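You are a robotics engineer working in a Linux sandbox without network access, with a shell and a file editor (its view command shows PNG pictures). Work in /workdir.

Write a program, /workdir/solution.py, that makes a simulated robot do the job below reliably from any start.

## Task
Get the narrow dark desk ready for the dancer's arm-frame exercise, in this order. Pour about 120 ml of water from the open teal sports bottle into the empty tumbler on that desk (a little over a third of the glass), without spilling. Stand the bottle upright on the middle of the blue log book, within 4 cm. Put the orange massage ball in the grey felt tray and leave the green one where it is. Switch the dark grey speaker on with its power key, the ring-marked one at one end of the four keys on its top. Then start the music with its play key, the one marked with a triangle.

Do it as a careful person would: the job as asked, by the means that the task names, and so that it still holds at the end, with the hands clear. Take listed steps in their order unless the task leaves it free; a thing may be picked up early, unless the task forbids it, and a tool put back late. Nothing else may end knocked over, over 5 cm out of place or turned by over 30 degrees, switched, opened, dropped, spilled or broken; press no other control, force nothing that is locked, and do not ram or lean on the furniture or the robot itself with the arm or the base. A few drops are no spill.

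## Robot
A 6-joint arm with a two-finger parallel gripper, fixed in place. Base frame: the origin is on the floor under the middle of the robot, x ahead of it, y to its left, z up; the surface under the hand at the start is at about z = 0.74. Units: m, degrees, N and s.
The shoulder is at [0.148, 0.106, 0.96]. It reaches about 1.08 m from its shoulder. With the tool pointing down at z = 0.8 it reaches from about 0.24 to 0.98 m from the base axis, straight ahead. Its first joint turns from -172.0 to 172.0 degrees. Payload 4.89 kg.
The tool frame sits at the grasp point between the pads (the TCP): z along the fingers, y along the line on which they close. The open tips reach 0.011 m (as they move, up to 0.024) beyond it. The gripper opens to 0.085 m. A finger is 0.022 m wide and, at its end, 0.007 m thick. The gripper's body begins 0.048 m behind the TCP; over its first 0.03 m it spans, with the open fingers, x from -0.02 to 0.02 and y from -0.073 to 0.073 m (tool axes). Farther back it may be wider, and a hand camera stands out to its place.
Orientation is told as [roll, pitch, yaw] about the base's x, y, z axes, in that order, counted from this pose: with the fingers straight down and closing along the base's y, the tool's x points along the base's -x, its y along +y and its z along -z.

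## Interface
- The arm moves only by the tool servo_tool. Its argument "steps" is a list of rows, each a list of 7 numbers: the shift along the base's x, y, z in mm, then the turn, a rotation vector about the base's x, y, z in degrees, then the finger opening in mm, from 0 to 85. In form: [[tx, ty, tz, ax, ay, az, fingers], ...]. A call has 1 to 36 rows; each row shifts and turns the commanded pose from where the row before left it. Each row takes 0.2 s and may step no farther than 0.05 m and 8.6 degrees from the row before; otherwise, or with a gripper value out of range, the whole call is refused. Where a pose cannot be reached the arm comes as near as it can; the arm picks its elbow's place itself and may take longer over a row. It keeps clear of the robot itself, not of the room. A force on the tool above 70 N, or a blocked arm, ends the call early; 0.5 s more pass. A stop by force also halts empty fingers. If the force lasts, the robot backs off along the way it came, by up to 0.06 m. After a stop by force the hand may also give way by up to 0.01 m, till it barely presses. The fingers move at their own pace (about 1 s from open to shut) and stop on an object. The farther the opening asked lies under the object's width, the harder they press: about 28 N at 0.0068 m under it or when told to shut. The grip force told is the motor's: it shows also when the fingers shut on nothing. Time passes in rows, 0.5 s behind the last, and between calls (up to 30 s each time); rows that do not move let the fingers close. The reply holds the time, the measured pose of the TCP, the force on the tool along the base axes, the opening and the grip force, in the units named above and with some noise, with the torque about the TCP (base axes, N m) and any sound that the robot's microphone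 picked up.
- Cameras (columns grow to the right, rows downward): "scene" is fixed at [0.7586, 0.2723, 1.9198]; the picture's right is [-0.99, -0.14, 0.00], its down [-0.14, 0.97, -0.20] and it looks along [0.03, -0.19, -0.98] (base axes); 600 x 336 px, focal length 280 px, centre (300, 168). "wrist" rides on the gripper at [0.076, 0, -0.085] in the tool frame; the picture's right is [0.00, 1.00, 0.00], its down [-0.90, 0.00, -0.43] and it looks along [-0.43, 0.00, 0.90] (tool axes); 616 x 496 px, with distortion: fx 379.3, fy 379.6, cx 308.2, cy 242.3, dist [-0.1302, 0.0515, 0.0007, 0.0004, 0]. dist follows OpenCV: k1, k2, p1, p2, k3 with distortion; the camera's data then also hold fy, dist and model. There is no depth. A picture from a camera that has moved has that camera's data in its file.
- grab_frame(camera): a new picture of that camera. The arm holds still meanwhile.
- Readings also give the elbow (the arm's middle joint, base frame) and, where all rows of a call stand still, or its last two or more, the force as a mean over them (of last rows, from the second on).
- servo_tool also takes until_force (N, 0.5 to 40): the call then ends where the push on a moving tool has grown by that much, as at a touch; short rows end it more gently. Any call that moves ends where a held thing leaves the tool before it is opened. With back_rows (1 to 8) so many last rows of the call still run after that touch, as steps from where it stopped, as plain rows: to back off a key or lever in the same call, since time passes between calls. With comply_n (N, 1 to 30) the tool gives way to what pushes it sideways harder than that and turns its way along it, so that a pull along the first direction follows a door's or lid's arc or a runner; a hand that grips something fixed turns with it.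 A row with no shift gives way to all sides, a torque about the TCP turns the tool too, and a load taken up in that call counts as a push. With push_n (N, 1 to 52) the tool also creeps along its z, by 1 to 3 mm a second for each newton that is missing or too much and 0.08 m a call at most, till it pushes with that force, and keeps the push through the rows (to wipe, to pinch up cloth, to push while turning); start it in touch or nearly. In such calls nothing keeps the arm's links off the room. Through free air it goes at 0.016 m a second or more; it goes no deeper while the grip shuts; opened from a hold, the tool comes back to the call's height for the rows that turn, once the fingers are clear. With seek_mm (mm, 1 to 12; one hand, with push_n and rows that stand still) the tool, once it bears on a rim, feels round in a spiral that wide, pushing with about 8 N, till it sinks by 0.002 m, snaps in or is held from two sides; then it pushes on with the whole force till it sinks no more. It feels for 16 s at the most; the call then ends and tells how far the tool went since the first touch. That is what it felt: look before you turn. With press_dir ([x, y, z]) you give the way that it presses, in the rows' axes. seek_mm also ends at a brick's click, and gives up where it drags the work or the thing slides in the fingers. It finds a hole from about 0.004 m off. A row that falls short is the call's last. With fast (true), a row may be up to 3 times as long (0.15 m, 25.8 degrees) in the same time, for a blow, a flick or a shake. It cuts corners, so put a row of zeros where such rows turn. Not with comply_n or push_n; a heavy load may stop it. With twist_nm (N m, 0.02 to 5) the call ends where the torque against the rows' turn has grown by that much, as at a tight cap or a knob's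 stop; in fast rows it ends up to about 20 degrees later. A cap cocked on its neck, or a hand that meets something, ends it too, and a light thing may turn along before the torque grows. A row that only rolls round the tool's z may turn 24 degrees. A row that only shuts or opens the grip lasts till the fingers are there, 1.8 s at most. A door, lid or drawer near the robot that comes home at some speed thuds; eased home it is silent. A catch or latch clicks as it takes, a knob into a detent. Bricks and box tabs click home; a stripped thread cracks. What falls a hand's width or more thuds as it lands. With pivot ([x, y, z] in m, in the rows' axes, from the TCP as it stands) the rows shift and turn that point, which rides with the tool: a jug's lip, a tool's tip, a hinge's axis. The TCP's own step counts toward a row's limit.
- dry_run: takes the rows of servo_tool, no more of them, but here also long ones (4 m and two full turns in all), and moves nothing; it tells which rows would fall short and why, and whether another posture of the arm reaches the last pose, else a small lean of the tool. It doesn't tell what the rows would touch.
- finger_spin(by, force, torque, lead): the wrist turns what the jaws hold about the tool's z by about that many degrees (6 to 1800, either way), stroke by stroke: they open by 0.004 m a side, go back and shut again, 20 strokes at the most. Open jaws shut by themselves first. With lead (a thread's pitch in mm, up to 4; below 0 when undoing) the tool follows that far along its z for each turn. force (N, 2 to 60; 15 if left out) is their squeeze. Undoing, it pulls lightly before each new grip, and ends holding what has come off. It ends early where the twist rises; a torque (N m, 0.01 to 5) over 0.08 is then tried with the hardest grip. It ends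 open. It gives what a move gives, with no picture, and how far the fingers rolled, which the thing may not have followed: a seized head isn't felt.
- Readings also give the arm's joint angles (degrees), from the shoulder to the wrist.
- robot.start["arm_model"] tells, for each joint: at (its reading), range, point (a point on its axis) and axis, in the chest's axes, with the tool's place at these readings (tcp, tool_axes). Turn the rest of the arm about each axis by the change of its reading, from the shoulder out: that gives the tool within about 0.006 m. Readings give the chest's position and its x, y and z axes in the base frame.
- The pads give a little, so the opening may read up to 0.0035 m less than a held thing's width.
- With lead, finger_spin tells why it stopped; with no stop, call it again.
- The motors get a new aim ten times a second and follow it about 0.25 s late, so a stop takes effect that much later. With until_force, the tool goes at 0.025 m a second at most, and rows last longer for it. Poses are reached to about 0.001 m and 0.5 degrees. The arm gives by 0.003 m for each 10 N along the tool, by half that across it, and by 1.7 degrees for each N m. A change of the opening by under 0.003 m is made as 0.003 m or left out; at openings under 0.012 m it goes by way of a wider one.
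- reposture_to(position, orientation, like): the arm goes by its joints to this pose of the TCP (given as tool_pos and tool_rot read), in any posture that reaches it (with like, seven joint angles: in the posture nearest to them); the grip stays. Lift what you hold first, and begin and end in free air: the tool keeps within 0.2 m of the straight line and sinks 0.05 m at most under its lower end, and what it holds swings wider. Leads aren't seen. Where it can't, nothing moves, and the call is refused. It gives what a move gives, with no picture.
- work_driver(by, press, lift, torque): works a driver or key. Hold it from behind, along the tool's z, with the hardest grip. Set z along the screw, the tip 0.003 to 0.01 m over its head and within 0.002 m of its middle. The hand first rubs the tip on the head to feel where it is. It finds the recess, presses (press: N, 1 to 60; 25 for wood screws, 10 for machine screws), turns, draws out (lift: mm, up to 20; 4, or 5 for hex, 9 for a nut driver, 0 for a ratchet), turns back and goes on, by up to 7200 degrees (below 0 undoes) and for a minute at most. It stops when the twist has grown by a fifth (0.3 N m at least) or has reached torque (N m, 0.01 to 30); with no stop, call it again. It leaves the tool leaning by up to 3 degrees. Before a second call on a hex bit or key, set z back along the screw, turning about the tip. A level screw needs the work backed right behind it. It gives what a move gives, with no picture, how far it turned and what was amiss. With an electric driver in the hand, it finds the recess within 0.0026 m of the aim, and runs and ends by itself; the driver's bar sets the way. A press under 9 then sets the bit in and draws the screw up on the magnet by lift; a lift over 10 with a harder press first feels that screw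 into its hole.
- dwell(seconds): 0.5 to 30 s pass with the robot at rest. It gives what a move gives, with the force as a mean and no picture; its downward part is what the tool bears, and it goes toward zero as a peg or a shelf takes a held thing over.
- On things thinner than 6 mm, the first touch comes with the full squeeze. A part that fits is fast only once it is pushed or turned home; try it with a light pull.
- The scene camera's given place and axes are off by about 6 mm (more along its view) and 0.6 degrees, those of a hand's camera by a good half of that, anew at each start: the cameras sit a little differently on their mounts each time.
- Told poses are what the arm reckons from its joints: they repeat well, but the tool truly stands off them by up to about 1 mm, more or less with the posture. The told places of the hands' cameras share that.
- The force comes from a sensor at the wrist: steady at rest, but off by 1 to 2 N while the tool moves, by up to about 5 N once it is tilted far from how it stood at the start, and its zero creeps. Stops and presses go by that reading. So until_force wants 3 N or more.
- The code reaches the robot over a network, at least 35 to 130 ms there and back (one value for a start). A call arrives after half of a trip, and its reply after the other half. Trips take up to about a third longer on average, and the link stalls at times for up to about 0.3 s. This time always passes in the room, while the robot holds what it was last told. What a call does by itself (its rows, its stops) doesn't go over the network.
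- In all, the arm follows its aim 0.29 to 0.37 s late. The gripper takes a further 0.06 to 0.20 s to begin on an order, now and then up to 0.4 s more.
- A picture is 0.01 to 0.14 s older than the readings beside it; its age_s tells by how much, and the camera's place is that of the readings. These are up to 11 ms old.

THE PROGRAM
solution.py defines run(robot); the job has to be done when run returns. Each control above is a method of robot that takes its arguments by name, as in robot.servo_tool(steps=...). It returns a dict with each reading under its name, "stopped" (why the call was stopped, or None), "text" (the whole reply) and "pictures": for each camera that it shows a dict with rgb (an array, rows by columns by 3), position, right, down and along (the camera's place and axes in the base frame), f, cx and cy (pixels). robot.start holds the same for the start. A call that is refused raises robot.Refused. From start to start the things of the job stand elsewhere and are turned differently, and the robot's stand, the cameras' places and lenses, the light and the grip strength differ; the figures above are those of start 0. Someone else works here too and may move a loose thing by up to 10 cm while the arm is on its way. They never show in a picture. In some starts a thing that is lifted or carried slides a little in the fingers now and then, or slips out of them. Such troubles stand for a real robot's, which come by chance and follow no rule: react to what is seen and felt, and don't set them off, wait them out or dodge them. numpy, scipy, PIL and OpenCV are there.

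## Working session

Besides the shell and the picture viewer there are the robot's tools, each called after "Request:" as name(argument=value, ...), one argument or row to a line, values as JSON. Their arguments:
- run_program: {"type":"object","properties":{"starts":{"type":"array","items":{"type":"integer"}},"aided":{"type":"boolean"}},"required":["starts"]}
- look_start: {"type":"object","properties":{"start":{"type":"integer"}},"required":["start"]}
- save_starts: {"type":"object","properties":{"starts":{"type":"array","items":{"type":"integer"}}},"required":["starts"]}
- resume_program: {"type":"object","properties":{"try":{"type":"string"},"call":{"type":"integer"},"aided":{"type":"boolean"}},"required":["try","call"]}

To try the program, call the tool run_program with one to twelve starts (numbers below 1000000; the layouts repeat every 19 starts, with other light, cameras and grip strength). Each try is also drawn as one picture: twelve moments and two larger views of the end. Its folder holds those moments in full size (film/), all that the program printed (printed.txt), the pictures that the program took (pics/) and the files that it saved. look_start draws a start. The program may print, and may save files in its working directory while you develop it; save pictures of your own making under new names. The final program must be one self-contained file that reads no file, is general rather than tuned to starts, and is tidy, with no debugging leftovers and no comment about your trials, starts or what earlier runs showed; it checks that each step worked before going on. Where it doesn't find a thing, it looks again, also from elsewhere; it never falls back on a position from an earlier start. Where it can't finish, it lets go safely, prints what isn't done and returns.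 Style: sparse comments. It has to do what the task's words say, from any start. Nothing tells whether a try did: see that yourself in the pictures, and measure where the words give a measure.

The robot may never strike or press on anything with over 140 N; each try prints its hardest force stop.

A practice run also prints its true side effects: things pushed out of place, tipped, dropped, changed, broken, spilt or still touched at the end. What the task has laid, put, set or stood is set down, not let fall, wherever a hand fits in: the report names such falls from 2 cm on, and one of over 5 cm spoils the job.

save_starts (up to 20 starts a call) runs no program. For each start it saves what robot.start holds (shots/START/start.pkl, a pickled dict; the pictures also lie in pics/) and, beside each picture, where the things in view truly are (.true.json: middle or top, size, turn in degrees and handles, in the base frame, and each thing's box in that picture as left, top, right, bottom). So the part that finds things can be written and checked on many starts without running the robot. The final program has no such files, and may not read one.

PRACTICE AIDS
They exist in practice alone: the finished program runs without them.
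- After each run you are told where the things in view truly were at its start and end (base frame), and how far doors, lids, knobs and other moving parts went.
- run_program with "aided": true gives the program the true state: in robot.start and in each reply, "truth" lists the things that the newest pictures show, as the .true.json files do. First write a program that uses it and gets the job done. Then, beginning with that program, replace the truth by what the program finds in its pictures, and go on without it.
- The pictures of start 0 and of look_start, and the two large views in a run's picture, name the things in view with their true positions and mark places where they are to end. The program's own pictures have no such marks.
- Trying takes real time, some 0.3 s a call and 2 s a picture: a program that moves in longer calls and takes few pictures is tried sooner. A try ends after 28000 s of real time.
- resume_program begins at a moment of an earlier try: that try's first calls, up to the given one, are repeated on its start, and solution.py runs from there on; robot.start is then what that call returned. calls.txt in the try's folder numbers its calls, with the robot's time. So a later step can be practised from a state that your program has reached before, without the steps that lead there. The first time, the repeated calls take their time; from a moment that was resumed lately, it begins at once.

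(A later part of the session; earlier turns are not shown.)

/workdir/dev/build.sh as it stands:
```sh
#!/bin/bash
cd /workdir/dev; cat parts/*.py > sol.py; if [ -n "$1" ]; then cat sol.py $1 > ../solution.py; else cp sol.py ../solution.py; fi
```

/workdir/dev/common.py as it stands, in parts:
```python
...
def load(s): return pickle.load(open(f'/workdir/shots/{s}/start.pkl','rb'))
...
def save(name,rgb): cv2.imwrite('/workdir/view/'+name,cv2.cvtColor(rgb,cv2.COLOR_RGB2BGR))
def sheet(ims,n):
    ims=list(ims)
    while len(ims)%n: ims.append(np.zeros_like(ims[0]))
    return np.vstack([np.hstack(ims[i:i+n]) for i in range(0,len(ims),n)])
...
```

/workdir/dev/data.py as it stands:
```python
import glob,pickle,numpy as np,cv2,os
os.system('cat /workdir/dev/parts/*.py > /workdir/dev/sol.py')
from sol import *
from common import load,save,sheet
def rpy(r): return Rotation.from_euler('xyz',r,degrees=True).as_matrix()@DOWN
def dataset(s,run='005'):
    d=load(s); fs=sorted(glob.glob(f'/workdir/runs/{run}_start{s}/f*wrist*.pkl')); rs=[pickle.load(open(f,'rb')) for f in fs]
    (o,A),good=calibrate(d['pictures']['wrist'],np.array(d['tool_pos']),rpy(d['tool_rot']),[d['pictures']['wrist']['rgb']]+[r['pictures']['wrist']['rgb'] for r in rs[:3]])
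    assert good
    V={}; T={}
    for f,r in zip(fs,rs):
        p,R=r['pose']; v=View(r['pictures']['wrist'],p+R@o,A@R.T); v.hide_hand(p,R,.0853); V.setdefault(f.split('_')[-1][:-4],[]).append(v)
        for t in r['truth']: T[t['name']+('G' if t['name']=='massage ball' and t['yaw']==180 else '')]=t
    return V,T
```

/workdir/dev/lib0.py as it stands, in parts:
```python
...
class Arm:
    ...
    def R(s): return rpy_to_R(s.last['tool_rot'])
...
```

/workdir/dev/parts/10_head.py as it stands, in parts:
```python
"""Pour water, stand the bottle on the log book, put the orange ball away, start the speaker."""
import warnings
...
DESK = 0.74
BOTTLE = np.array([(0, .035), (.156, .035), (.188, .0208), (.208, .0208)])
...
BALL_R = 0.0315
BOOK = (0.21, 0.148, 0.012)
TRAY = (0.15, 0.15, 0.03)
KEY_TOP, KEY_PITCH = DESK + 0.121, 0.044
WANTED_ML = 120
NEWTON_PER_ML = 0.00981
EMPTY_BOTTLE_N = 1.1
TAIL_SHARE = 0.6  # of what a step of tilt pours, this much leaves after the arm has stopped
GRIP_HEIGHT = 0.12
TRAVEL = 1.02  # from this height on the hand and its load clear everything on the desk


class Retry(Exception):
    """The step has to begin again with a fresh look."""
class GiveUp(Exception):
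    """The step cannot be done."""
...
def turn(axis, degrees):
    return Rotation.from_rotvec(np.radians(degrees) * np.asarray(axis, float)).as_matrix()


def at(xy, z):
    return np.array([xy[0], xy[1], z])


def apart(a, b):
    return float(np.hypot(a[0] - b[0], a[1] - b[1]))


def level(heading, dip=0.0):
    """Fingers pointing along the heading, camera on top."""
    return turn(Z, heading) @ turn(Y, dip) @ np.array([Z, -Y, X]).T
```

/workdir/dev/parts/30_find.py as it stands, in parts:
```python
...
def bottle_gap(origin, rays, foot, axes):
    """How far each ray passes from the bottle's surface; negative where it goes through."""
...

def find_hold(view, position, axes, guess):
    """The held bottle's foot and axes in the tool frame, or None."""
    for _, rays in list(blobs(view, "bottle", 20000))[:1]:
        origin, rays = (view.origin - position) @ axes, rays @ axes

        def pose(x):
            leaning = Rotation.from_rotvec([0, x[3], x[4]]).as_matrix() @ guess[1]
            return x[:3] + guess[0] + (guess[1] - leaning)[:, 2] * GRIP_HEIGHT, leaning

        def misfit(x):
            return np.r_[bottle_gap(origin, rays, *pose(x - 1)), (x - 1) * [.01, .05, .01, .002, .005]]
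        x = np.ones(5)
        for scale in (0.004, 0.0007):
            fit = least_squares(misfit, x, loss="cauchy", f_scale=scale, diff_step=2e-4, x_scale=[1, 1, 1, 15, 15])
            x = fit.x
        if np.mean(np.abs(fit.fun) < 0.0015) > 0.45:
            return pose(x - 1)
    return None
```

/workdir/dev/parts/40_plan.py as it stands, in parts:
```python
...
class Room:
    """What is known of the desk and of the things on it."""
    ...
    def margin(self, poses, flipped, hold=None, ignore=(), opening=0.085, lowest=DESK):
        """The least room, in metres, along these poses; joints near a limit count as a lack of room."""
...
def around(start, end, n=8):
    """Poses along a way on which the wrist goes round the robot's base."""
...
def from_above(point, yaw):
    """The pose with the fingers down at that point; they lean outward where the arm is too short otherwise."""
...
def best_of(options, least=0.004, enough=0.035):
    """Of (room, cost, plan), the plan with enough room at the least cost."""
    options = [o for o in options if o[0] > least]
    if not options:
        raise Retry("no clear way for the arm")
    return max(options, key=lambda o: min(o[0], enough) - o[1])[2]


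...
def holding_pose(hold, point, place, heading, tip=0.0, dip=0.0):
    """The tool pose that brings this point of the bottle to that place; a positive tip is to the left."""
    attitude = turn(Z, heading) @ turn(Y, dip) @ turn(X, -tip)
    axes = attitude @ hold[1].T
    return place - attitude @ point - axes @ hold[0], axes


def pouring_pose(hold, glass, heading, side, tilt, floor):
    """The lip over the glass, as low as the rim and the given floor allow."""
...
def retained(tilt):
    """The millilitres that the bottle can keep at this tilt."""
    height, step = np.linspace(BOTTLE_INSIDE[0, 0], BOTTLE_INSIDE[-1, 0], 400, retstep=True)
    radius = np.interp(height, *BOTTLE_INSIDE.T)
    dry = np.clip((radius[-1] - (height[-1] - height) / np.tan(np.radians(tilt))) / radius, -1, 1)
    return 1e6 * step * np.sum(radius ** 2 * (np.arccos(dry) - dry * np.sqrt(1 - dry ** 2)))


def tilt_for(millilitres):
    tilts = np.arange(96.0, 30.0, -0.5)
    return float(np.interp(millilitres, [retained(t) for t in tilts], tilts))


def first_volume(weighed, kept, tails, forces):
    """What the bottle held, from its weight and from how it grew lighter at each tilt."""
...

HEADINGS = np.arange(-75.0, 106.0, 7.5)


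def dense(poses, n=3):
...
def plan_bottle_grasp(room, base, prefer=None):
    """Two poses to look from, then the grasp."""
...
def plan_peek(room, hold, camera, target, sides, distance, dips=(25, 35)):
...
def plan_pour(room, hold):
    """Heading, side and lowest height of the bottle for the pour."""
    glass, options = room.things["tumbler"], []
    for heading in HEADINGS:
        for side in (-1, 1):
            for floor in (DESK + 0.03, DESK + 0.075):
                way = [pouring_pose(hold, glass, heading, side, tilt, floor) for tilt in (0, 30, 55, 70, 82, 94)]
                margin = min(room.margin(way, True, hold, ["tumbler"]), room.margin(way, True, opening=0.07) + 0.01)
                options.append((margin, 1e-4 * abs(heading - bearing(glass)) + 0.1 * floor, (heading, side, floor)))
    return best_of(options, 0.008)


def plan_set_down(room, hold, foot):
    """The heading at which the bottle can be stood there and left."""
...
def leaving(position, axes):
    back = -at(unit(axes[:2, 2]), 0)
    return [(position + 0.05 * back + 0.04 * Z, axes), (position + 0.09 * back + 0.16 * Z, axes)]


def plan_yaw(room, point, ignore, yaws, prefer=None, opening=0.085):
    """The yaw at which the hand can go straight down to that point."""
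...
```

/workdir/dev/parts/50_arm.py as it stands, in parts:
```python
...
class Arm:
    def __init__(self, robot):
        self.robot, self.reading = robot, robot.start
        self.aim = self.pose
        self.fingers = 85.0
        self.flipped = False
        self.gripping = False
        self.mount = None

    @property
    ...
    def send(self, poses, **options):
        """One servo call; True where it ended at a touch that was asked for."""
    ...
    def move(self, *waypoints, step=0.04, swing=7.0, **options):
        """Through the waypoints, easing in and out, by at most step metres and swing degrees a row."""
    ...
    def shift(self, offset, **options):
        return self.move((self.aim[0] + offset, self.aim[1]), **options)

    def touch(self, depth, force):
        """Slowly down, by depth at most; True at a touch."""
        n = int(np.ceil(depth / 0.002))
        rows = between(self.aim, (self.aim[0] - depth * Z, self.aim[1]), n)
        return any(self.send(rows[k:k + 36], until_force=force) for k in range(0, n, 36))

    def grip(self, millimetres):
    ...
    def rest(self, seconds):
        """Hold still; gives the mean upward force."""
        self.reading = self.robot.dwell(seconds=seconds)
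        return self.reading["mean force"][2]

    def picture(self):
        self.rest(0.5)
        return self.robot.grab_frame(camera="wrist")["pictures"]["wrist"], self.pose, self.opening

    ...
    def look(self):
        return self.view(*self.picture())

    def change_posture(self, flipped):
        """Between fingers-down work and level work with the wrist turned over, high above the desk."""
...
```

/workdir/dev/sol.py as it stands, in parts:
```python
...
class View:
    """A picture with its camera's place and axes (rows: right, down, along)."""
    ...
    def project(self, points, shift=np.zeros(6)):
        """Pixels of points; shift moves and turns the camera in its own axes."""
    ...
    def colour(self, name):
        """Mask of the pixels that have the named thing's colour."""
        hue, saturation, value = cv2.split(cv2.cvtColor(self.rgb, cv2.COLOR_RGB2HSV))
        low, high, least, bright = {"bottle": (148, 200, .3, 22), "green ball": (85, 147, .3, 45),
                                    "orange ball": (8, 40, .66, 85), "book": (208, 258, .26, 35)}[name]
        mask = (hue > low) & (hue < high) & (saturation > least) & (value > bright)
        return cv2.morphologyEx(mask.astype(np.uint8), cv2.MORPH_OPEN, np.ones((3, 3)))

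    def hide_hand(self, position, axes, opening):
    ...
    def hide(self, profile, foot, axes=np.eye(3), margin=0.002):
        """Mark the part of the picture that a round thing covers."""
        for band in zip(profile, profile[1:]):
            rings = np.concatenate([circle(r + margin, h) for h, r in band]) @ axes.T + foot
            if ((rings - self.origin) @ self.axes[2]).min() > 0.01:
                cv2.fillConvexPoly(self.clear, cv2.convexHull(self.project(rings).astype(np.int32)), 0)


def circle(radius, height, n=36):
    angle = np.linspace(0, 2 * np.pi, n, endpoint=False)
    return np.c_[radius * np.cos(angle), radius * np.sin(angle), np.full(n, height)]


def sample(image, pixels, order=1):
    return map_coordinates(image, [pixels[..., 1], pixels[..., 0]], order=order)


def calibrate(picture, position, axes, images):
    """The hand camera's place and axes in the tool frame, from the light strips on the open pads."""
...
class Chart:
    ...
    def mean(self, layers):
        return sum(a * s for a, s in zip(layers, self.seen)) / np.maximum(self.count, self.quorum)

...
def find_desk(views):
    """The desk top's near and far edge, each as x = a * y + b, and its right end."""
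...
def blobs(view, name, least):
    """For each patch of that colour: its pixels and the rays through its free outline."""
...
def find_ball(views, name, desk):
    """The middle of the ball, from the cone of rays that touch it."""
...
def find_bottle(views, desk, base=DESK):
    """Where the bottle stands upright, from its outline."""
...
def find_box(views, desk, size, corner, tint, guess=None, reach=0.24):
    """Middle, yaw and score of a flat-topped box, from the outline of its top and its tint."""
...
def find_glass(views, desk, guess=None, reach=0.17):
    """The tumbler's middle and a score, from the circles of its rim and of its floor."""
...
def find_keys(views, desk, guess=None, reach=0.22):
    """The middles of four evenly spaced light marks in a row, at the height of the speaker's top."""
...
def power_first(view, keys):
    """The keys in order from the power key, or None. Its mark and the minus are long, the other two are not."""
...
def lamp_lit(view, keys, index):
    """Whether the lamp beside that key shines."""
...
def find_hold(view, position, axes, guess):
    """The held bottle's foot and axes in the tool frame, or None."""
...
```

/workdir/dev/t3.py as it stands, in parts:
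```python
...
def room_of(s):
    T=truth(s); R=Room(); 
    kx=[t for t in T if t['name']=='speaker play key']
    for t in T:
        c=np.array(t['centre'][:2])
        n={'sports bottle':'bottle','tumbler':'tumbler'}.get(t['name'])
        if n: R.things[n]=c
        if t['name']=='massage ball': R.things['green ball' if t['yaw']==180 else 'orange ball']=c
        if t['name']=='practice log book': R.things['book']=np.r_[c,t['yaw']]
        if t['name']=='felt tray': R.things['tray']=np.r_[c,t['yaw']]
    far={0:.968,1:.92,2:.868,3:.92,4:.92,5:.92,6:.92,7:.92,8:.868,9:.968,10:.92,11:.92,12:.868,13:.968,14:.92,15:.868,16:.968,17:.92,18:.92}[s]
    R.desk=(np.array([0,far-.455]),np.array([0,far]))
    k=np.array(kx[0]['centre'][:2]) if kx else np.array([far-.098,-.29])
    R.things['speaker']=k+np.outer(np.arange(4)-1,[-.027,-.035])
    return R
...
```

```bash
cd /workdir/dev && sed -i 's/+ 0.1 \* floor, (heading, side, floor)/+ 0.3 * floor, (heading, side, floor)/; s/    return best_of(options, 0.008)/    return best_of(options, 0.008, 0.028)/' parts/40_plan.py && cat > parts/60_job.py <<'E'
# ---------------------------------------------------------------- the job

THINGS = ("bottle", "tumbler", "book", "tray", "orange ball", "green ball", "speaker")
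GENTLY = {"step": 0.022, "swing": 4.5}


class Job:
    def __init__(self, robot):
        self.arm, self.room = Arm(robot), Room()
        self.first = robot.start["pictures"]["wrist"], self.arm.pose
        self.things = self.room.things
        self.held = None
        self.hold = None
        self.base = DESK
        self.taken_from = None
        self.poured = 0.0

    # -- looking

    def notice(self, name, views, near=True):
        """Update the thing's place; False where the views do not show it."""
        desk, guess = self.room.desk, self.things.get(name) if near else None
        if name == "bottle":
            place = find_bottle(views, desk, self.base)
        elif name.endswith("ball"):
            place = find_ball(views, name, desk)
        elif name == "speaker":
            place = find_keys(views, desk, None if guess is None else guess.mean(0))
        else:
            if name == "tumbler":
                (score, place), least = find_glass(views, desk, guess), 0.56
            elif name == "book":
                (score, place), least = find_box(views, desk, BOOK, 0.002, lambda v: v.colour("book"), guess), 0.7
            else:
                (score, place), least = find_box(views, desk, TRAY, 0.02, greyish, guess), 1.05
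            place = place if score > least else None
        if place is not None:
            self.things[name] = place
        return place is not None

    def survey(self):
        arm, shots = self.arm, []
        arm.change_posture(False)
        missing = [name for name in THINGS if name != self.held]
        for spots in ([(.53, -.3, 1.25), (.53, .05, 1.25), (.53, .4, 1.25)],
                      [(.58, .5, 1.12), (.66, .2, 1.12), (.66, -.1, 1.12), (.6, -.4, 1.12)],
                      [(.4, -.4, 1.12), (.42, -.1, 1.12), (.42, .2, 1.12), (.4, .5, 1.12)]):
            for spot in sorted(spots, key=lambda s: s[1], reverse=bool(arm.aim[0][1] > 0.05)):
                self.travel(from_above(np.array(spot), 0))
                shots.append(arm.picture())
            if arm.mount is None or not arm.calibrated:
                picture, pose = self.first
                arm.mount, arm.calibrated = calibrate(picture, *pose, [picture["rgb"]] + [s[0]["rgb"] for s in shots])
            views = [arm.view(*shot) for shot in shots]
            self.room.desk = self.room.desk or find_desk(views)
            if self.room.desk and arm.calibrated:
                missing = [name for name in missing if not self.notice(name, views, near=False)]
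                if not missing:
                    break
        if not self.room.desk:
            raise GiveUp("the desk was not found")
        for name in missing:
            self.things.pop(name, None)

    def place_of(self, name):
        if name not in self.things:
            raise Retry(f"the {name} was not found")
        return self.things[name]

    # -- moving

    def travel(self, goal, **pace):
        """Up, across and down to the goal."""
        arm, ways = self.arm, []
        for height in (TRAVEL, TRAVEL + 0.06, TRAVEL + 0.12):
            up, over = [self.raised(pose, height) for pose in (arm.aim, goal)]
            across = [up, *around(up, over)]
            if not self.room.desk:
                return arm.move(*across, goal, **pace)
            ways.append((self.room.margin(across, arm.flipped, self.hold), 0.1 * height, across))
        arm.move(*best_of(ways, -0.01, 0.025), goal, **pace)

    def raised(self, pose, height):
        position, axes = pose
        if position[2] >= height:
            return pose
        if self.arm.flipped:
            return at(position, height), axes
        return from_above(at(position, height), np.degrees(np.arctan2(-axes[0, 1], axes[1, 1])))

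    # -- the bottle

    def look_holding(self):
        """A view past the held bottle; it also tells how the bottle sits in the fingers."""
        view, (position, axes) = self.arm.look(), self.arm.pose
        hold = find_hold(view, position, axes, self.hold)
        if hold is None:
            raise Retry("the bottle does not sit right in the fingers")
        self.hold = hold
        view.hide(BOTTLE, position + axes @ hold[0], axes @ hold[1], 0.003)
        return view

    def weigh(self, times=2):
        """The upward force, averaged over stops from above and from below."""
        forces = []
        for way in (1, -1) * times:
            self.arm.shift(0.008 * way * Z)
            forces.append(self.arm.rest(0.5))
        return np.mean(forces)

    def take_bottle(self):
        arm = self.arm
        self.place_of("bottle")
        arm.change_posture(True)
        heading, stage = None, 0
        for _ in range(9):
            aimed = self.things["bottle"]
            heading, way = plan_bottle_grasp(self.room, self.base, heading)
            if stage == 0:
                self.travel(way[0])
            else:
                arm.move(way[stage], step=0.025)
            if stage == 1:
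                bare = self.weigh()
            views = [arm.look()]
            if not self.notice("bottle", views):
                raise Retry("the bottle is not where it was")
            if stage == 0:
                self.notice("tumbler", views)
            off = apart(aimed, self.things["bottle"])
            if stage == 2 and off < 0.004:
                break
            if off > (0.03, 0.015, 0.008)[stage]:
                if stage:
                    arm.move(*leaving(*arm.aim)[:3 - (stage == 1)], step=0.025)
                stage = 0
            else:
                stage = min(stage + 1, 2)
        else:
            raise Retry("the hand did not get round the bottle")
        arm.grip(0)
        if not 0.06 < arm.opening < 0.078:
            raise Retry("the fingers missed the bottle")
        position, axes = arm.pose
        self.taken_from = at(self.things.pop("bottle"), self.base)
        self.hold = axes.T @ (self.taken_from - position), axes.T @ turn(Z, heading)
        self.held, arm.gripping, self.bare = "bottle", True, bare
        self.look_holding()
        arm.shift(0.05 * Z, step=0.015)

    def peek(self, name, height, distance, dips):
        """Look for the thing past the held bottle, and round about if it is not there."""
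        for offset in ((0, 0), (0, .08), (0, -.08), (.08, 0), (-.08, 0)):
            target = at(self.place_of(name)[:2] + offset, DESK + height)
            self.travel(plan_peek(self.room, self.hold, self.arm.mount[0], target, (-1, 1), distance, dips), **GENTLY)
            if self.notice(name, [self.look_holding()]):
                return
        raise Retry(f"the {name} is not where it was")

    def tilt(self):
        return float(np.degrees(np.arccos((self.arm.pose[1] @ self.hold[1])[2, 2])))

    def pour(self):
        arm = self.arm
        self.place_of("tumbler")
        if self.held != "bottle":
            self.take_bottle()
        full = self.weigh()
        weighed = (self.bare - full - EMPTY_BOTTLE_N) / NEWTON_PER_ML
        self.peek("tumbler", 0.05, 0.34, (25, 35))
        glass = self.things["tumbler"]
        heading, side, floor = plan_pour(self.room, self.hold)

        def tipped(tilt):
            return pouring_pose(self.hold, glass, heading, side, tilt, floor)
        ready = min(tilt_for(weighed + 120), 65)
        self.travel(tipped(40), **GENTLY)
        arm.move(*map(tipped, np.linspace(40, ready, 6)), step=0.012, swing=2.5)
        self.notice("tumbler", [self.look_holding()])
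        keep = weighed + 70
        arm.move(*map(tipped, np.linspace(ready, tilt_for(keep + 20), 6)), step=0.008, swing=1.5)
        arm.rest(1.5)
        kept, tails, forces = [], [], []
        while True:
            arm.send([tipped(tilt_for(keep))])
            early = arm.rest(0.5)
            arm.rest(1.0)
            forces.append(arm.rest(1.5))
            tails.append(forces[-1] - early)
            kept.append(retained(self.tilt()))
            volume = first_volume(weighed, kept, np.array(tails), np.array(forces))
            self.poured = max(volume - min(kept), 0)
            print("STEP", round(self.tilt(), 2), round(kept[-1]), round(tails[-1], 3), round(forces[-1], 2), round(volume), round(weighed))
            if self.poured > WANTED_ML - 6 or keep < 15:
                break
            keep -= min(20, WANTED_ML - self.poured)
        arm.move(*map(tipped, np.linspace(self.tilt(), 40, 10)), step=0.015, swing=3.5)
        self.peek("tumbler", 0.05, 0.24, (15, 25))

    def set_bottle_down(self, foot):
        arm = self.arm
        heading = plan_set_down(self.room, self.hold, foot)
        self.travel(holding_pose(self.hold, np.zeros(3), foot + 0.04 * Z, heading), **GENTLY)
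        self.look_holding()
        arm.move(holding_pose(self.hold, np.zeros(3), foot + 0.012 * Z, heading), step=0.01)
        print("AFTER", self.weigh(), self.bare)
        if not arm.touch(0.03, 3.5):
            raise Retry("the bottle did not touch down")
        arm.grip(85)
        self.held, self.hold, self.base = None, None, foot[2]
        self.things["bottle"] = foot[:2]
        arm.move(*leaving(*arm.aim), step=0.025)

    def stand_bottle(self):
        self.place_of("book")
        if self.held != "bottle":
            self.take_bottle()
        self.peek("book", 0, 0.43, (25, 35))
        self.set_bottle_down(at(self.things["book"], DESK + BOOK[2]))
        position, axes = self.arm.aim
        self.arm.move((position + 0.03 * Z, level(np.degrees(np.arctan2(axes[1, 2], axes[0, 2])), 30)))
        view = self.arm.look()
        if not self.notice("bottle", [view]):
            raise Retry("the bottle does not stand where it was put")
        view.hide(BOTTLE, at(self.things["bottle"], self.base))
        if not self.notice("book", [view]) or apart(self.things["bottle"], self.things["book"]) > 0.025:
            raise Retry("the bottle is not on the middle of the book")

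    # -- the ball

    def take_ball(self):
        arm, name = self.arm, "orange ball"
        self.place_of(name)
        arm.change_posture(False)
        yaw, stage = None, 0
        for _ in range(9):
            aimed = self.things[name]
            grasp = at(aimed, DESK + BALL_R + 0.004)
            yaw = plan_yaw(self.room, grasp, [name], YAWS, yaw)
            pose = from_above(grasp + (0.2, 0.07, 0)[stage] * Z, yaw)
            if stage == 0:
                self.travel(pose)
            else:
                arm.move(pose, step=0.03)
            views = [arm.look()]
            if not self.notice(name, views):
                raise Retry("the orange ball is not where it was")
            self.notice("green ball", views)
            off = apart(aimed, self.things[name])
            if stage == 2 and off < 0.006:
                break
            if off > (0.04, 0.015, 0.008)[stage]:
                stage = 0
            else:
                stage = min(stage + 1, 2)
        else:
            raise Retry("the hand did not get round the ball")
        arm.grip(0)
        if not 0.048 < arm.opening < 0.07:
            raise Retry("the fingers missed the ball")
        self.taken_from = at(self.things.pop(name), DESK)
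        self.held, arm.gripping = name, True

    def set_ball_down(self, spot):
        arm = self.arm
        centre = spot + BALL_R * Z
        yaw = plan_yaw(self.room, centre, ["tray"], YAWS)
        self.travel(from_above(centre + 0.025 * Z, yaw))
        if not arm.touch(0.04, 3.5):
            raise Retry("the ball did not touch down")
        arm.shift(0.001 * Z)
        arm.grip(85)
        self.held = None
        arm.move(from_above(centre + 0.16 * Z, yaw), step=0.03)

    def stow_ball(self):
        arm = self.arm
        self.place_of("tray")
        if self.held != "orange ball":
            self.take_ball()
        for _ in range(3):
            aimed = self.things["tray"]
            self.travel(from_above(at(aimed[:2] - (0.06, 0), TRAVEL), 0))
            view = arm.look()
            view.clear[cv2.dilate(view.colour("orange ball"), np.ones((9, 9))) > 0] = 0
            if not self.notice("tray", [view]):
                raise Retry("the tray is not where it was")
            if apart(aimed, self.things["tray"]) < 0.03:
                break
        self.set_ball_down(at(self.things["tray"], DESK + 0.006))
        if not self.notice("orange ball", [arm.look()]) or apart(self.things["orange ball"], self.things["tray"]) > 0.055:
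            raise Retry("the ball is not in the tray")

    # -- the speaker

    def look_at_keys(self):
        """The keys from the power key on, with the view that shows them."""
        middle = self.place_of("speaker").mean(0)
        for offset, height, yaw in (((0, 0), .075, -20), ((-.02, 0), .1, 0), ((0, .02), .06, -35), ((-.03, -.02), .075, 0)):
            pose = from_above(at(middle + offset, KEY_TOP + height), yaw)
            if apart(pose[0], self.arm.aim[0]) < 0.12 and not self.arm.flipped:
                self.arm.move(pose)
            else:
                self.travel(pose)
            view = self.arm.look()
            if self.notice("speaker", [view]):
                keys = power_first(view, self.things["speaker"])
                if keys is not None:
                    return keys, view
        raise Retry("the speaker's keys could not be told apart")

    def press(self, index):
        arm, clicked = self.arm, False
        arm.change_posture(False)
        for force in (5, 7, 10, None):
            keys, view = self.look_at_keys()
            if lamp_lit(view, keys, index):
                return
            if clicked or force is None:
                break
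            key = at(keys[index], KEY_TOP)
            yaw = plan_yaw(self.room, key + 0.02 * Z, ["speaker"], YAWS, opening=0)
            axes = from_above(key + 0.025 * Z, yaw)[1]
            arm.grip(0)
            arm.move((key + 0.025 * Z - SHUT_TIPS * axes[:, 2], axes), (key + 0.007 * Z - SHUT_TIPS * axes[:, 2], axes), step=0.02)
            arm.touch(0.014, force)
            clicked = "click" in str(arm.reading.get("heard"))
            arm.shift(0.04 * Z, step=0.02)
            arm.grip(85)
        raise Retry("the key's lamp did not light")

    # -- when something goes wrong

    def recover(self):
        arm = self.arm
        if self.held and arm.opening > 0.035:
            if self.held == "bottle":
                self.set_bottle_down(self.taken_from)
            else:
                self.set_ball_down(self.taken_from)
        self.held = self.hold = None
        arm.grip(85)
        if arm.flipped and arm.aim[0][2] < TRAVEL:
            arm.move(*leaving(*arm.aim), step=0.025)
        arm.move(self.raised(arm.aim, TRAVEL))

    def attempt(self, step):
        for again in range(5):
            try:
                if again:
                    self.recover()
                if again or not self.things:
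                    self.survey()
                step()
                return True
            except (Retry, self.arm.robot.Refused) as trouble:
                print("Trying again:", trouble)
            except GiveUp as trouble:
                print("Giving up:", trouble)
                break
        return False


def run(robot):
    job = Job(robot)
    steps = [(job.pour, "pour the water"), (job.stand_bottle, "stand the bottle on the log book"),
             (job.stow_ball, "put the orange ball in the tray"), (lambda: job.press(0), "switch the speaker on"),
             (lambda: job.press(1), "start the music")]
    while steps and job.attempt(steps[0][0]):
        steps.pop(0)
    try:
        job.recover()
    except (Retry, robot.Refused) as trouble:
        print("The hand could not be cleared:", trouble)
    print("Not done: " + ", ".join(words for _, words in steps) if steps else "Done.")
E
python - <<'E'
p='/workdir/dev/parts/10_head.py'; s=open(p).read()
s=s.replace("GRIP_HEIGHT = 0.12\n","GRIP_HEIGHT = 0.12\nSHUT_TIPS = 0.0235\n")
open(p,'w').write(s)
p='/workdir/dev/parts/40_plan.py'; s=open(p).read()
s=s.replace("HEADINGS = np.arange(-75.0, 106.0, 7.5)\n","HEADINGS = np.arange(-75.0, 106.0, 7.5)\nYAWS = np.arange(-100.0, 101.0, 10)\n")
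open(p,'w').write(s)
p='/workdir/dev/parts/50_arm.py'; s=open(p).read()
s=s.replace("        self.mount = None\n","        self.mount, self.calibrated = None, False\n")
open(p,'w').write(s)
E
cat > dbg.py <<'E'


# ---- development wrapper
import pickle, traceback, time as _time
np.set_printoptions(precision=4, suppress=True, linewidth=200)
_n = [0]
def _wrap(cls, name, show):
    f = getattr(cls, name)
    def g(self, *a, **k):
        r = f(self, *a, **k); show(self, a, r); return r
    setattr(cls, name, g)
def _view(self, a, r):
    _n[0] += 1
    pickle.dump(dict(picture=a[0], pose=a[1], opening=a[2], mount=self.mount, time=self.reading['time']), open(f'v{_n[0]:03d}.pkl', 'wb'))
    r.n = _n[0]
_wrap(Arm, 'view', _view)
_wrap(Job, 'notice', lambda s, a, r: print(f"t={s.arm.reading['time']} v{[v.n for v in a[1]]} {a[0]}", r, np.ravel(s.things.get(a[0]))[:8] if r else ''))
_wrap(Job, 'look_holding', lambda s, a, r: print(f"  hold v{r.n}", s.hold[0], (s.hold[1] @ Z).round(3), s.arm.opening))
_wrap(Job, 'weigh', lambda s, a, r: print(f"  weigh {r:.3f} t={s.arm.reading['time']}"))
_wrap(Arm, 'touch', lambda s, a, r: print(f"  touch {r} {s.pose[0]} {s.reading['ft_force']} heard={s.reading.get('heard')}"))
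_wrap(Arm, 'grip', lambda s, a, r: print(f"  grip {a} {s.opening} {s.reading['grasp_force']}"))
def _spy(name):
    f = globals()[name]
    def g(*a, **k):
        r = f(*a, **k); print('   ', name, round(r[0], 2) if name in ('find_glass', 'find_box') else r); return r
    globals()[name] = g
for _k in ('find_glass', 'find_box', 'plan_pour', 'plan_set_down', 'plan_yaw', 'lamp_lit'): _spy(_k)
_send = Arm.send
def _send2(self, poses, **o):
    try:
        r = _send(self, poses, **o)
    except Retry:
        print('  SEND FAILED', self.reading['text'], poses[-1][0]); raise
    if self.reading.get('heard'): print('  heard', self.reading['heard'], self.reading['time'])
    return r
Arm.send = _send2
E
./build.sh dbg.py; python -c "import ast;ast.parse(open('/workdir/solution.py').read())"
```

```text
(no output)
```

Request:
run_program(
  starts=[0],
)

```text
start 0: the program ran to its end; ended at 384 s after 278 calls; force stops 0; side effects: sports bottle tipped; sports bottle is still touched; picture: runs/006_start0/film.png
truly, at the start (base frame, m): sports bottle middle [0.806, 0.192, 0.844], turned -4.0 degrees; tumbler middle [0.64, 0.018, 0.786], turned 28.0 degrees; practice log book middle [0.813, 0.431, 0.746], turned 168.0 degrees; massage ball middle [0.672, -0.222, 0.771], turned 119.0 degrees; felt tray middle [0.869, 0.031, 0.755], turned 77.0 degrees; speaker power key middle [0.897, -0.257, 0.859], slid to -0.0 (shut 0.0, open 0.002); speaker play key middle [0.87, -0.291, 0.859], slid to -0.0 (shut 0.0, open 0.002); massage ball middle [0.658, -0.33, 0.771], turned 180.0 degrees; speaker volume up key middle [0.816, -0.361, 0.859], slid to -0.0 (shut 0.0, open 0.002); speaker volume down key middle [0.843, -0.326, 0.859], slid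 to -0.0 (shut 0.0, open 0.002)
truly, at the end (base frame, m): sports bottle middle [0.771, 0.185, 0.849], turned 26.0 degrees; practice log book middle [0.813, 0.431, 0.746], turned 168.0 degrees; massage ball middle [0.672, -0.222, 0.771], turned 119.0 degrees; felt tray middle [0.869, 0.031, 0.755], turned 77.0 degrees; sports bottle cap middle [0.65, 0.38, 0.748], turned 180.0 degrees
truly, parts that move: speaker power key slides from 0 (shut) to 2 (open) mm: -0 at the start, -0 to -0 on the way, -0 at the end; speaker play key slides from 0 (shut) to 2 (open) mm: -0 at the start, -0 to -0 on the way, -0 at the end; speaker volume up key slides from 0 (shut) to 2 (open) mm: -0 at the start, -0 to -0 on the way, -0 at the end; speaker volume down key slides from 0 (shut) to 2 (open) mm: -0 at the start, -0 to -0 on the way, -0 at the end; desk drawer slides from 0 (shut) to 300 (open) mm: 0 at the start, 0 to 0 on the way, 0 at the end
 True [0.7874 0.1853]
t=218.0 v[27] bottle True [0.6749 0.159 ]
t=223.9 v[28] bottle True [0.7881 0.1856]
    find_glass 0.38
t=223.9 v[28] tumbler False 
t=227.1 v[29] bottle True [0.7876 0.1852]
    find_glass 0.24
t=227.1 v[29] tumbler False 
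  weigh 2.203 t=237.4
t=238.5 v[30] bottle True [0.7872 0.1851]
t=241.7 v[31] bottle True [0.6706 0.1866]
t=247.5 v[32] bottle True [0.7876 0.1856]
    find_glass 0.34
t=247.5 v[32] tumbler False 
t=250.6 v[33] bottle True [0.787  0.1851]
    find_glass 0.26
t=250.6 v[33] tumbler False 
Trying again: the hand did not get round the bottle
  grip (85,) 0.0853 0.2
t=271.5 v[34, 35, 36] bottle True [0.7871 0.185 ]
    find_glass 0.82
t=271.5 v[34, 35, 36] tumbler True [0.64  0.018]
    find_box 0.96
t=271.5 v[34, 35, 36] book True [  0.813   0.43  168.   ]
    find_box 1.6
t=271.5 v[34, 35, 36] tray True [ 0.864  0.031 80.   ]
t=271.5 v[34, 35, 36] orange ball True [ 0.6726 -0.2223]
t=271.5 v[34, 35, 36] green ball True [ 0.6584 -0.3304]
t=271.5 v[34, 35, 36] speaker True [ 0.8175 -0.3613  0.8443 -0.3264  0.8712 -0.2916  0.898  -0.2567]
t=285.1 v[37] bottle True [0.7874 0.1854]
    find_glass 0.25
t=285.1 v[37] tumbler False 
  weigh 2.520 t=295.4
t=296.5 v[38] bottle True [0.7871 0.1851]
t=299.7 v[39] bottle True [0.678  0.1456]
t=305.9 v[40] bottle True [0.7879 0.1857]
    find_glass 0.4
t=305.9 v[40] tumbler False 
t=309.1 v[41] bottle True [0.787  0.1849]
    find_glass 0.23
t=309.1 v[41] tumbler False 
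  weigh 2.135 t=319.5
t=320.6 v[42] bottle True [0.7866 0.1848]
t=323.8 v[43] bottle True [0.7882 0.1844]
  grip (0,) 0.0679 27.7
  hold v44 [-0.1209 -0.0036  0.0109] [ 0.999  0.018 -0.05 ] 0.0679
  weigh -1.685 t=338.1
  hold v45 [-0.1014 -0.0298  0.0936] [ 0.767  0.156 -0.623] 0.0679
    find_glass 0.84
t=345.0 v[45] tumbler True [0.64  0.018]
Trying again: no clear way for the arm
    plan_set_down 15.0
  hold v46 [-0.1055  0.0091  0.0904] [ 0.786 -0.042 -0.617] 0.0679
  weigh -2.793 t=362.1
AFTER -2.7925000000000004 2.135
  touch False [0.7818 0.1867 0.861 ] [-0.6, 1.4, -2.8] heard=None
Trying again: the bottle did not touch down
    plan_set_down 15.0
  hold v47 [-0.1051  0.0067  0.0926] [ 0.785 -0.03  -0.618] 0.0679
  weigh -2.760 t=380.2
AFTER -2.76 2.135
  touch False [0.7802 0.1859 0.8628] [0.0, 1.5, -2.8] heard=None
The hand could not be cleared: the bottle did not touch down
Not done: pour the water, stand the bottle on the log book, put the orange ball in the tray, switch the speaker on, start the music
```

```bash
cd /workdir && head -60 runs/006_start0/printed.txt; cat > dev/vs.py <<'E'
import sys,pickle
from common import *
run=sys.argv[1]; ns=[int(k) for k in sys.argv[2].split(',')]
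ims=[]
for n in ns:
    im=pickle.load(open(f'/workdir/runs/{run}/v{n:03d}.pkl','rb'))['picture']['rgb'].copy(); cv2.putText(im,str(n),(5,20),0,.7,(255,255,0),2); ims.append(im)
S=sheet(ims,min(3,len(ims)))
if len(sys.argv)>3: S=cv2.resize(S,None,fx=float(sys.argv[3]),fy=float(sys.argv[3]),interpolation=cv2.INTER_AREA)
save('a.png',S)
E
cd dev; python vs.py 006_start0 5,6,7,44,45,46 0.7
```

```text
t=11.2 v[1, 2, 3] bottle True [0.8066 0.1926]
    find_glass 0.82
t=11.2 v[1, 2, 3] tumbler True [0.64  0.018]
    find_box 0.93
t=11.2 v[1, 2, 3] book True [  0.813   0.43  168.   ]
    find_box 1.58
t=11.2 v[1, 2, 3] tray True [ 0.864  0.031 76.   ]
t=11.2 v[1, 2, 3] orange ball True [ 0.672  -0.2229]
t=11.2 v[1, 2, 3] green ball True [ 0.6579 -0.3307]
t=11.2 v[1, 2, 3] speaker True [ 0.8164 -0.3613  0.8435 -0.3266  0.8705 -0.2919  0.8976 -0.2572]
t=25.6 v[4] bottle True [0.8063 0.1931]
    find_glass 0.22
t=25.6 v[4] tumbler False 
  weigh 2.740 t=35.8
t=36.9 v[5] bottle True [0.8064 0.1923]
t=40.1 v[6] bottle True [0.8092 0.1933]
  grip (0,) 0.0679 27.3
  hold v7 [-0.1129 -0.0139  0.0488] [ 0.949  0.084 -0.303] 0.0679
  weigh -1.205 t=54.7
Trying again: the bottle does not sit right in the fingers
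    plan_set_down 15.0
  hold v9 [-0.1193 -0.0025  0.0237] [ 0.99   0.011 -0.143] 0.0679
  weigh -1.308 t=78.2
AFTER -1.3075 2.7399999999999998
  touch True [0.8038 0.1905 0.8626] [0.2, 2.3, -1.1] heard=None
  grip (85,) 0.0853 0.1
  grip (85,) 0.0853 0.1
t=106.1 v[10, 11, 12] bottle True [0.7872 0.185 ]
    find_glass 0.8
t=106.1 v[10, 11, 12] tumbler True [0.64  0.018]
    find_box 0.96
t=106.1 v[10, 11, 12] book True [  0.813   0.43  168.   ]
    find_box 1.6
t=106.1 v[10, 11, 12] tray True [ 0.864  0.031 76.   ]
t=106.1 v[10, 11, 12] orange ball True [ 0.6724 -0.2221]
t=106.1 v[10, 11, 12] green ball True [ 0.6581 -0.3301]
t=106.1 v[10, 11, 12] speaker True [ 0.8167 -0.3611  0.8437 -0.3264  0.8708 -0.2916  0.8978 -0.2569]
t=120.2 v[13] bottle True [0.7873 0.1854]
    find_glass 0.24
t=120.2 v[13] tumbler False 
  weigh 2.780 t=130.7
t=131.7 v[14] bottle True [0.7875 0.1852]
t=134.9 v[15] bottle True [0.6772 0.1506]
t=141.1 v[16] bottle True [0.7882 0.1855]
    find_glass 0.38
t=141.1 v[16] tumbler False 
t=144.3 v[17] bottle True [0.7868 0.185 ]
    find_glass 0.21
t=144.3 v[17] tumbler False 
  weigh 2.605 t=154.6
t=155.7 v[18] bottle True [0.787  0.1847]
t=158.9 v[19] bottle True [0.6734 0.2129]
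t=165.0 v[20] bottle True [0.7878 0.1848]
    find_glass 0.42
t=165.0 v[20] tumbler False 
t=168.1 v[21] bottle True [0.7866 0.1849]
    find_glass 0.21
t=168.1 v[21] tumbler False 
Trying again: the hand did not get round the bottle
  grip (85,) 0.0853 0.1
```

View /workdir/view/a.png

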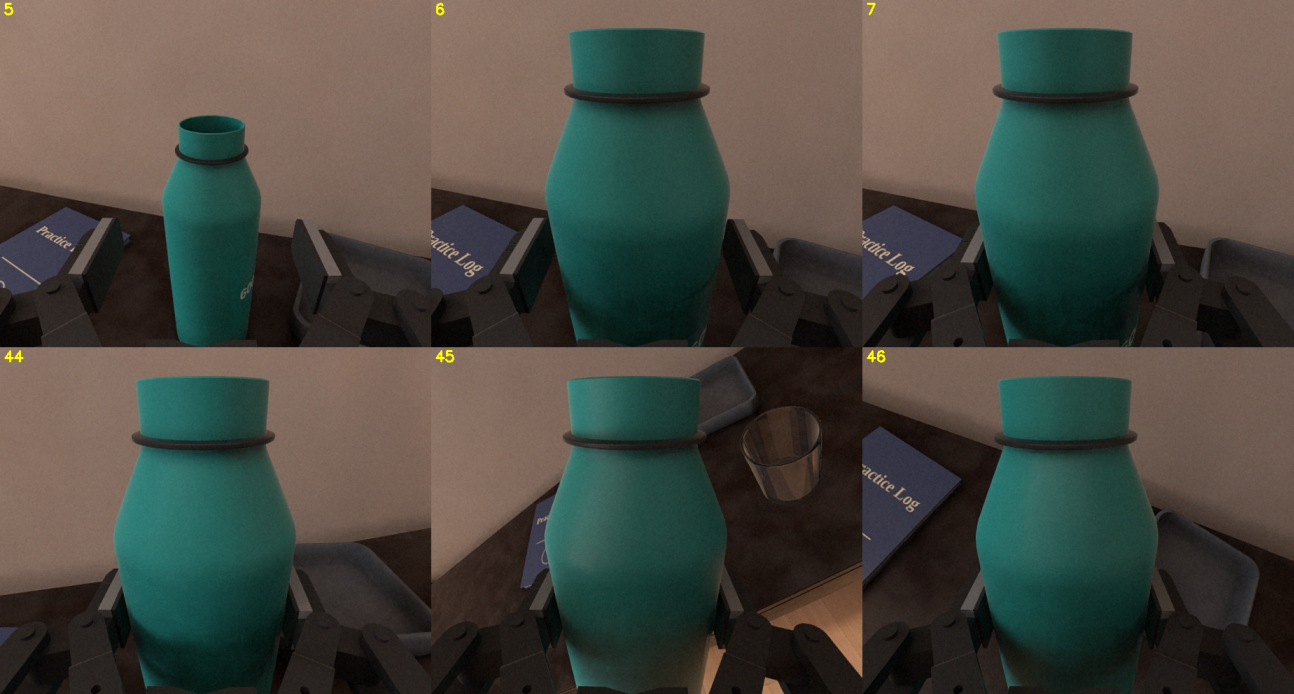

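```bash
cd /workdir/dev && cat >> data.py <<'E'
def rv(run,n):
    d=pickle.load(open(f'/workdir/runs/{run}/v{n:03d}.pkl','rb')); p,R=d['pose']; o,A=d['mount']
    v=View(d['picture'],p+R@o,A@R.T); v.hide_hand(p,R,d['opening']); v.pose=d['pose']; v.opening=d['opening']; return v
E
python - <<'E'
from data import *
ims=[]
for n in (6,7,45):
    v=rv('006_start0',n); im=v.picture['rgb'].copy(); im[v.clear==0]//=2; im[v.clear==0,2]=120
    for patch,rays in blobs(v,'bottle',500):
        for u in v.project(v.origin+rays): cv2.circle(im,(int(u[0]),int(u[1])),2,(255,0,0),-1)
    ims.append(im)
save('a.png',sheet(ims,3))
E
```

```text
(no output)
```

View /workdir/view/a.png

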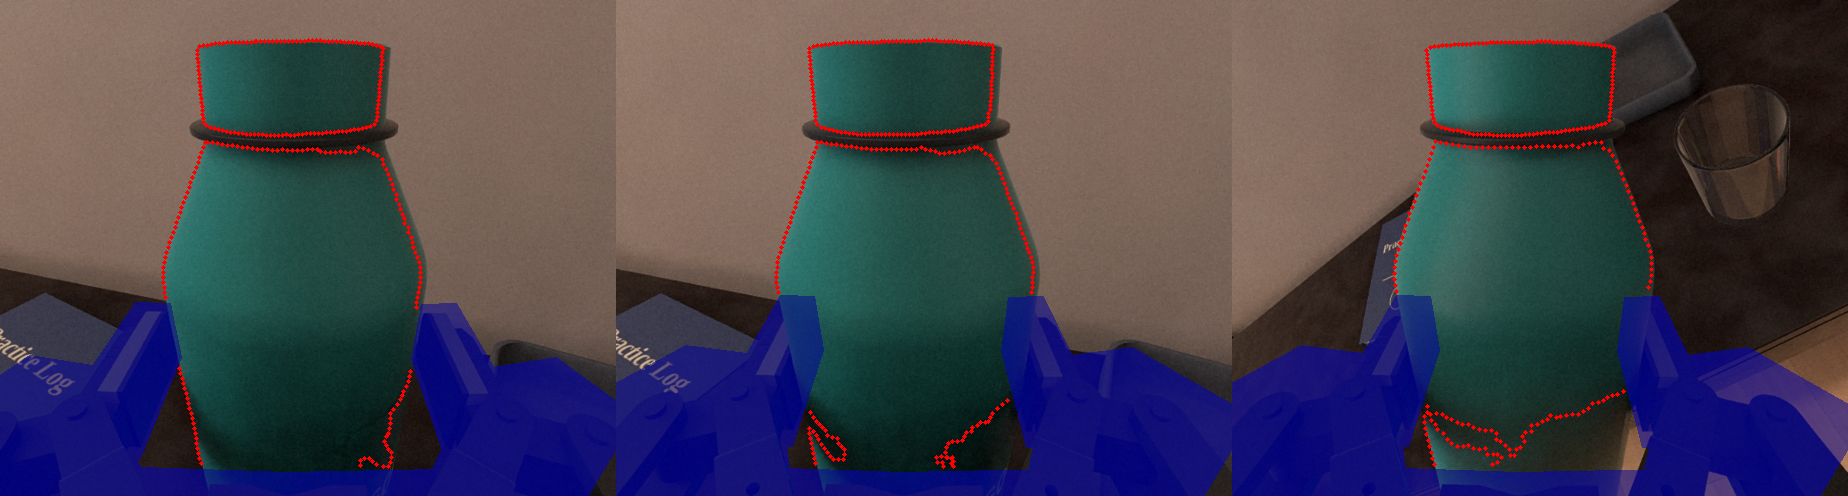

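```bash
cd /workdir/dev && python - <<'E'
p='/workdir/dev/parts/30_find.py'; s=open(p).read()
i=s.index('def find_hold(')
s=s[:i]+'''def near_outline(view):
    """Pixels on the sides and the top of a bottle that fills much of the picture."""
    count, labels, stats, _ = cv2.connectedComponentsWithStats(view.colour("bottle"))
    mask = np.isin(labels, np.flatnonzero(stats[1:, cv2.CC_STAT_AREA] > 3000) + 1)
    rows, columns = np.flatnonzero(mask.sum(1) > 100)[4::4], np.flatnonzero(mask.any(0))
    if len(rows) < 20:
        return None
    top = mask.argmax(0)
    columns = columns[top[columns] < top[columns].min() + 12][8:-8:4]
    image, edges = np.log(view.rgb + 15), []
    for pixels, outward in ((np.c_[mask[rows].argmax(1), rows], (-1, 0)),
                            (np.c_[mask.shape[1] - 1 - mask[rows, ::-1].argmax(1), rows], (1, 0)),
                            (np.c_[columns, top[columns]], (0, -1))):
        where = pixels + np.multiply.outer(np.arange(-3, 14, 0.25), outward)[:, None]
        step = np.linalg.norm([sample(image[..., c], where + outward) - sample(image[..., c], where - outward)
                               for c in range(3)], axis=0)
        edge = where[step.argmax(0), np.arange(len(pixels))]
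        edges.append(edge[(sample(view.clear, where[[0, -1]], 0).min(0) > 0) & (step.max(0) > 0.08)])
    return np.concatenate(edges)


def find_hold(view, position, axes, guess):
    """The foot and axes, in the tool frame, of the bottle between the fingers, or None."""
    pixels = near_outline(view)
    if pixels is None or len(pixels) < 40:
        return None
    origin, rays = (view.origin - position) @ axes, view.rays(pixels) @ axes
    middle = -guess[0] @ guess[1][:, 2]

    def pose(x):
        leaning = Rotation.from_rotvec([0, x[3], x[4]]).as_matrix() @ guess[1]
        return x[:3] + guess[0] + (guess[1] - leaning)[:, 2] * middle, leaning

    def misfit(x):
        return bottle_gap(origin, rays, *pose(x - 1))

    def cost(x, scale):
        off = misfit(x)
        return np.r_[np.sign(off) * np.sqrt(np.log1p((off / scale) ** 2)), (x - 1) / [.02, .002, .002, .05, .01]]
    x = np.ones(5)
    for scale in (0.005, 0.002, 0.0005):
        x = least_squares(cost, x, diff_step=2e-4, x_scale=[1, 1, 1, 15, 15], args=(scale,)).x
    return pose(x - 1) if np.mean(np.abs(misfit(x)) < 0.001) > 0.6 else None
'''
open(p,'w').write(s)
E
python - <<'E'
from data import *
import time
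np.set_printoptions(precision=4,suppress=True)
ims=[]
for n in (6,7,8,9,15,19,43,44,45,46,47):
    v=rv('006_start0',n); im=v.picture['rgb'].copy()
    px=near_outline(v)
    for u in px: cv2.circle(im,(int(u[0]),int(u[1])),2,(255,0,0),-1)
    ims.append(im); t=time.time()
    for g in ((-.12*X,level(0).T),(-.105*X,turn(Y,6)@level(0).T)):
        h=find_hold(v,*v.pose,g)
        if h is None: print(n,None); continue
        r=bottle_gap((v.origin-v.pose[0])@v.pose[1],v.rays(px)@v.pose[1],*h)
        print(n,h[0],h[1][:,2],h[0]+.12*h[1][:,2],np.mean(abs(r)<.001).round(2),np.mean(abs(r)<.0003).round(2),round(time.time()-t,2))
save('a.png',sheet([ims[k] for k in (0,1,8)],3))
E
```

```text
6 [-0.12    0.0006 -0.0007] [1.     0.     0.0009] [ 0.      0.0006 -0.0006] 0.96 0.8 0.14
6 [-0.12    0.0007 -0.001 ] [ 1.     -0.0004  0.0024] [-0.      0.0007 -0.0008] 0.96 0.81 0.36
7 [-0.1198 -0.0005  0.0019] [ 0.9999  0.0017 -0.0109] [ 0.0002 -0.0003  0.0006] 0.9 0.74 0.1
7 [-0.1201  0.0008 -0.002 ] [ 0.9999 -0.0054  0.0092] [-0.0001  0.0001 -0.0009] 0.9 0.71 0.27
8 [-0.1191  0.0003  0.0057] [ 0.9993 -0.0025 -0.0368] [ 0.0008 -0.      0.0013] 0.89 0.71 0.13
8 [-0.1203  0.001  -0.0075] [ 0.9996 -0.0064  0.0292] [-0.0003  0.0003 -0.004 ] 0.84 0.65 0.26
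9 [-0.1197 -0.0005  0.0017] [ 0.9999  0.0015 -0.0109] [ 0.0003 -0.0003  0.0004] 0.93 0.78 0.14
9 [-0.1199 -0.0002  0.0004] [ 1.     -0.0005 -0.0038] [ 0.0001 -0.0002 -0.0001] 0.93 0.78 0.32
15 [-0.1201  0.002  -0.0008] [ 1.     -0.0038 -0.0012] [-0.0001  0.0015 -0.001 ] 0.98 0.82 0.17
15 [-0.1201  0.002  -0.001 ] [ 1.     -0.004  -0.0011] [-0.0001  0.0015 -0.0011] 0.98 0.82 0.47
19 [-0.1196  0.0008 -0.0009] [1.     0.0008 0.0057] [ 0.0004  0.0009 -0.0003] 0.95 0.79 0.1
19 [-0.1196  0.0009 -0.0015] [1.     0.0002 0.0086] [ 0.0004  0.0009 -0.0004] 0.95 0.8 0.31
43 [-0.1201  0.0012  0.0003] [ 1.     -0.0069  0.0024] [-0.0001  0.0004  0.0006] 0.95 0.79 0.13
43 [-0.1201  0.0013 -0.0001] [ 1.     -0.0075  0.0041] [-0.0001  0.0004  0.0004] 0.95 0.8 0.31
44 [-0.1201  0.0005  0.0006] [ 1.     -0.0041  0.0021] [-0.0001  0.      0.0009] 0.94 0.76 0.09
44 [-0.1202  0.0007 -0.0005] [ 0.9999 -0.0053  0.0088] [-0.0002  0.0001  0.0005] 0.94 0.76 0.26
45 [-0.1197  0.0002  0.0039] [ 0.9998 -0.0026 -0.0188] [ 0.0003 -0.0001  0.0017] 0.92 0.71 0.13
45 [-0.1206  0.0009 -0.0106] [ 0.9986 -0.0057  0.0524] [-0.0008  0.0002 -0.0043] 0.87 0.65 0.35
46 [-0.1196 -0.0004  0.0049] [ 0.9997  0.0006 -0.0227] [ 0.0004 -0.0003  0.0022] 0.89 0.69 0.15
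46 [-0.1203  0.0006 -0.0028] [ 0.9998 -0.0047  0.0179] [-0.0003  0.     -0.0006] 0.89 0.6 0.3
47 [-0.1197  0.0003  0.0033] [ 0.9999 -0.003  -0.0152] [ 0.0003 -0.0001  0.0014] 0.86 0.61 0.14
47 [-0.1206  0.0012 -0.0102] [ 0.9987 -0.0075  0.0506] [-0.0007  0.0003 -0.0041] 0.87 0.57 0.47
```

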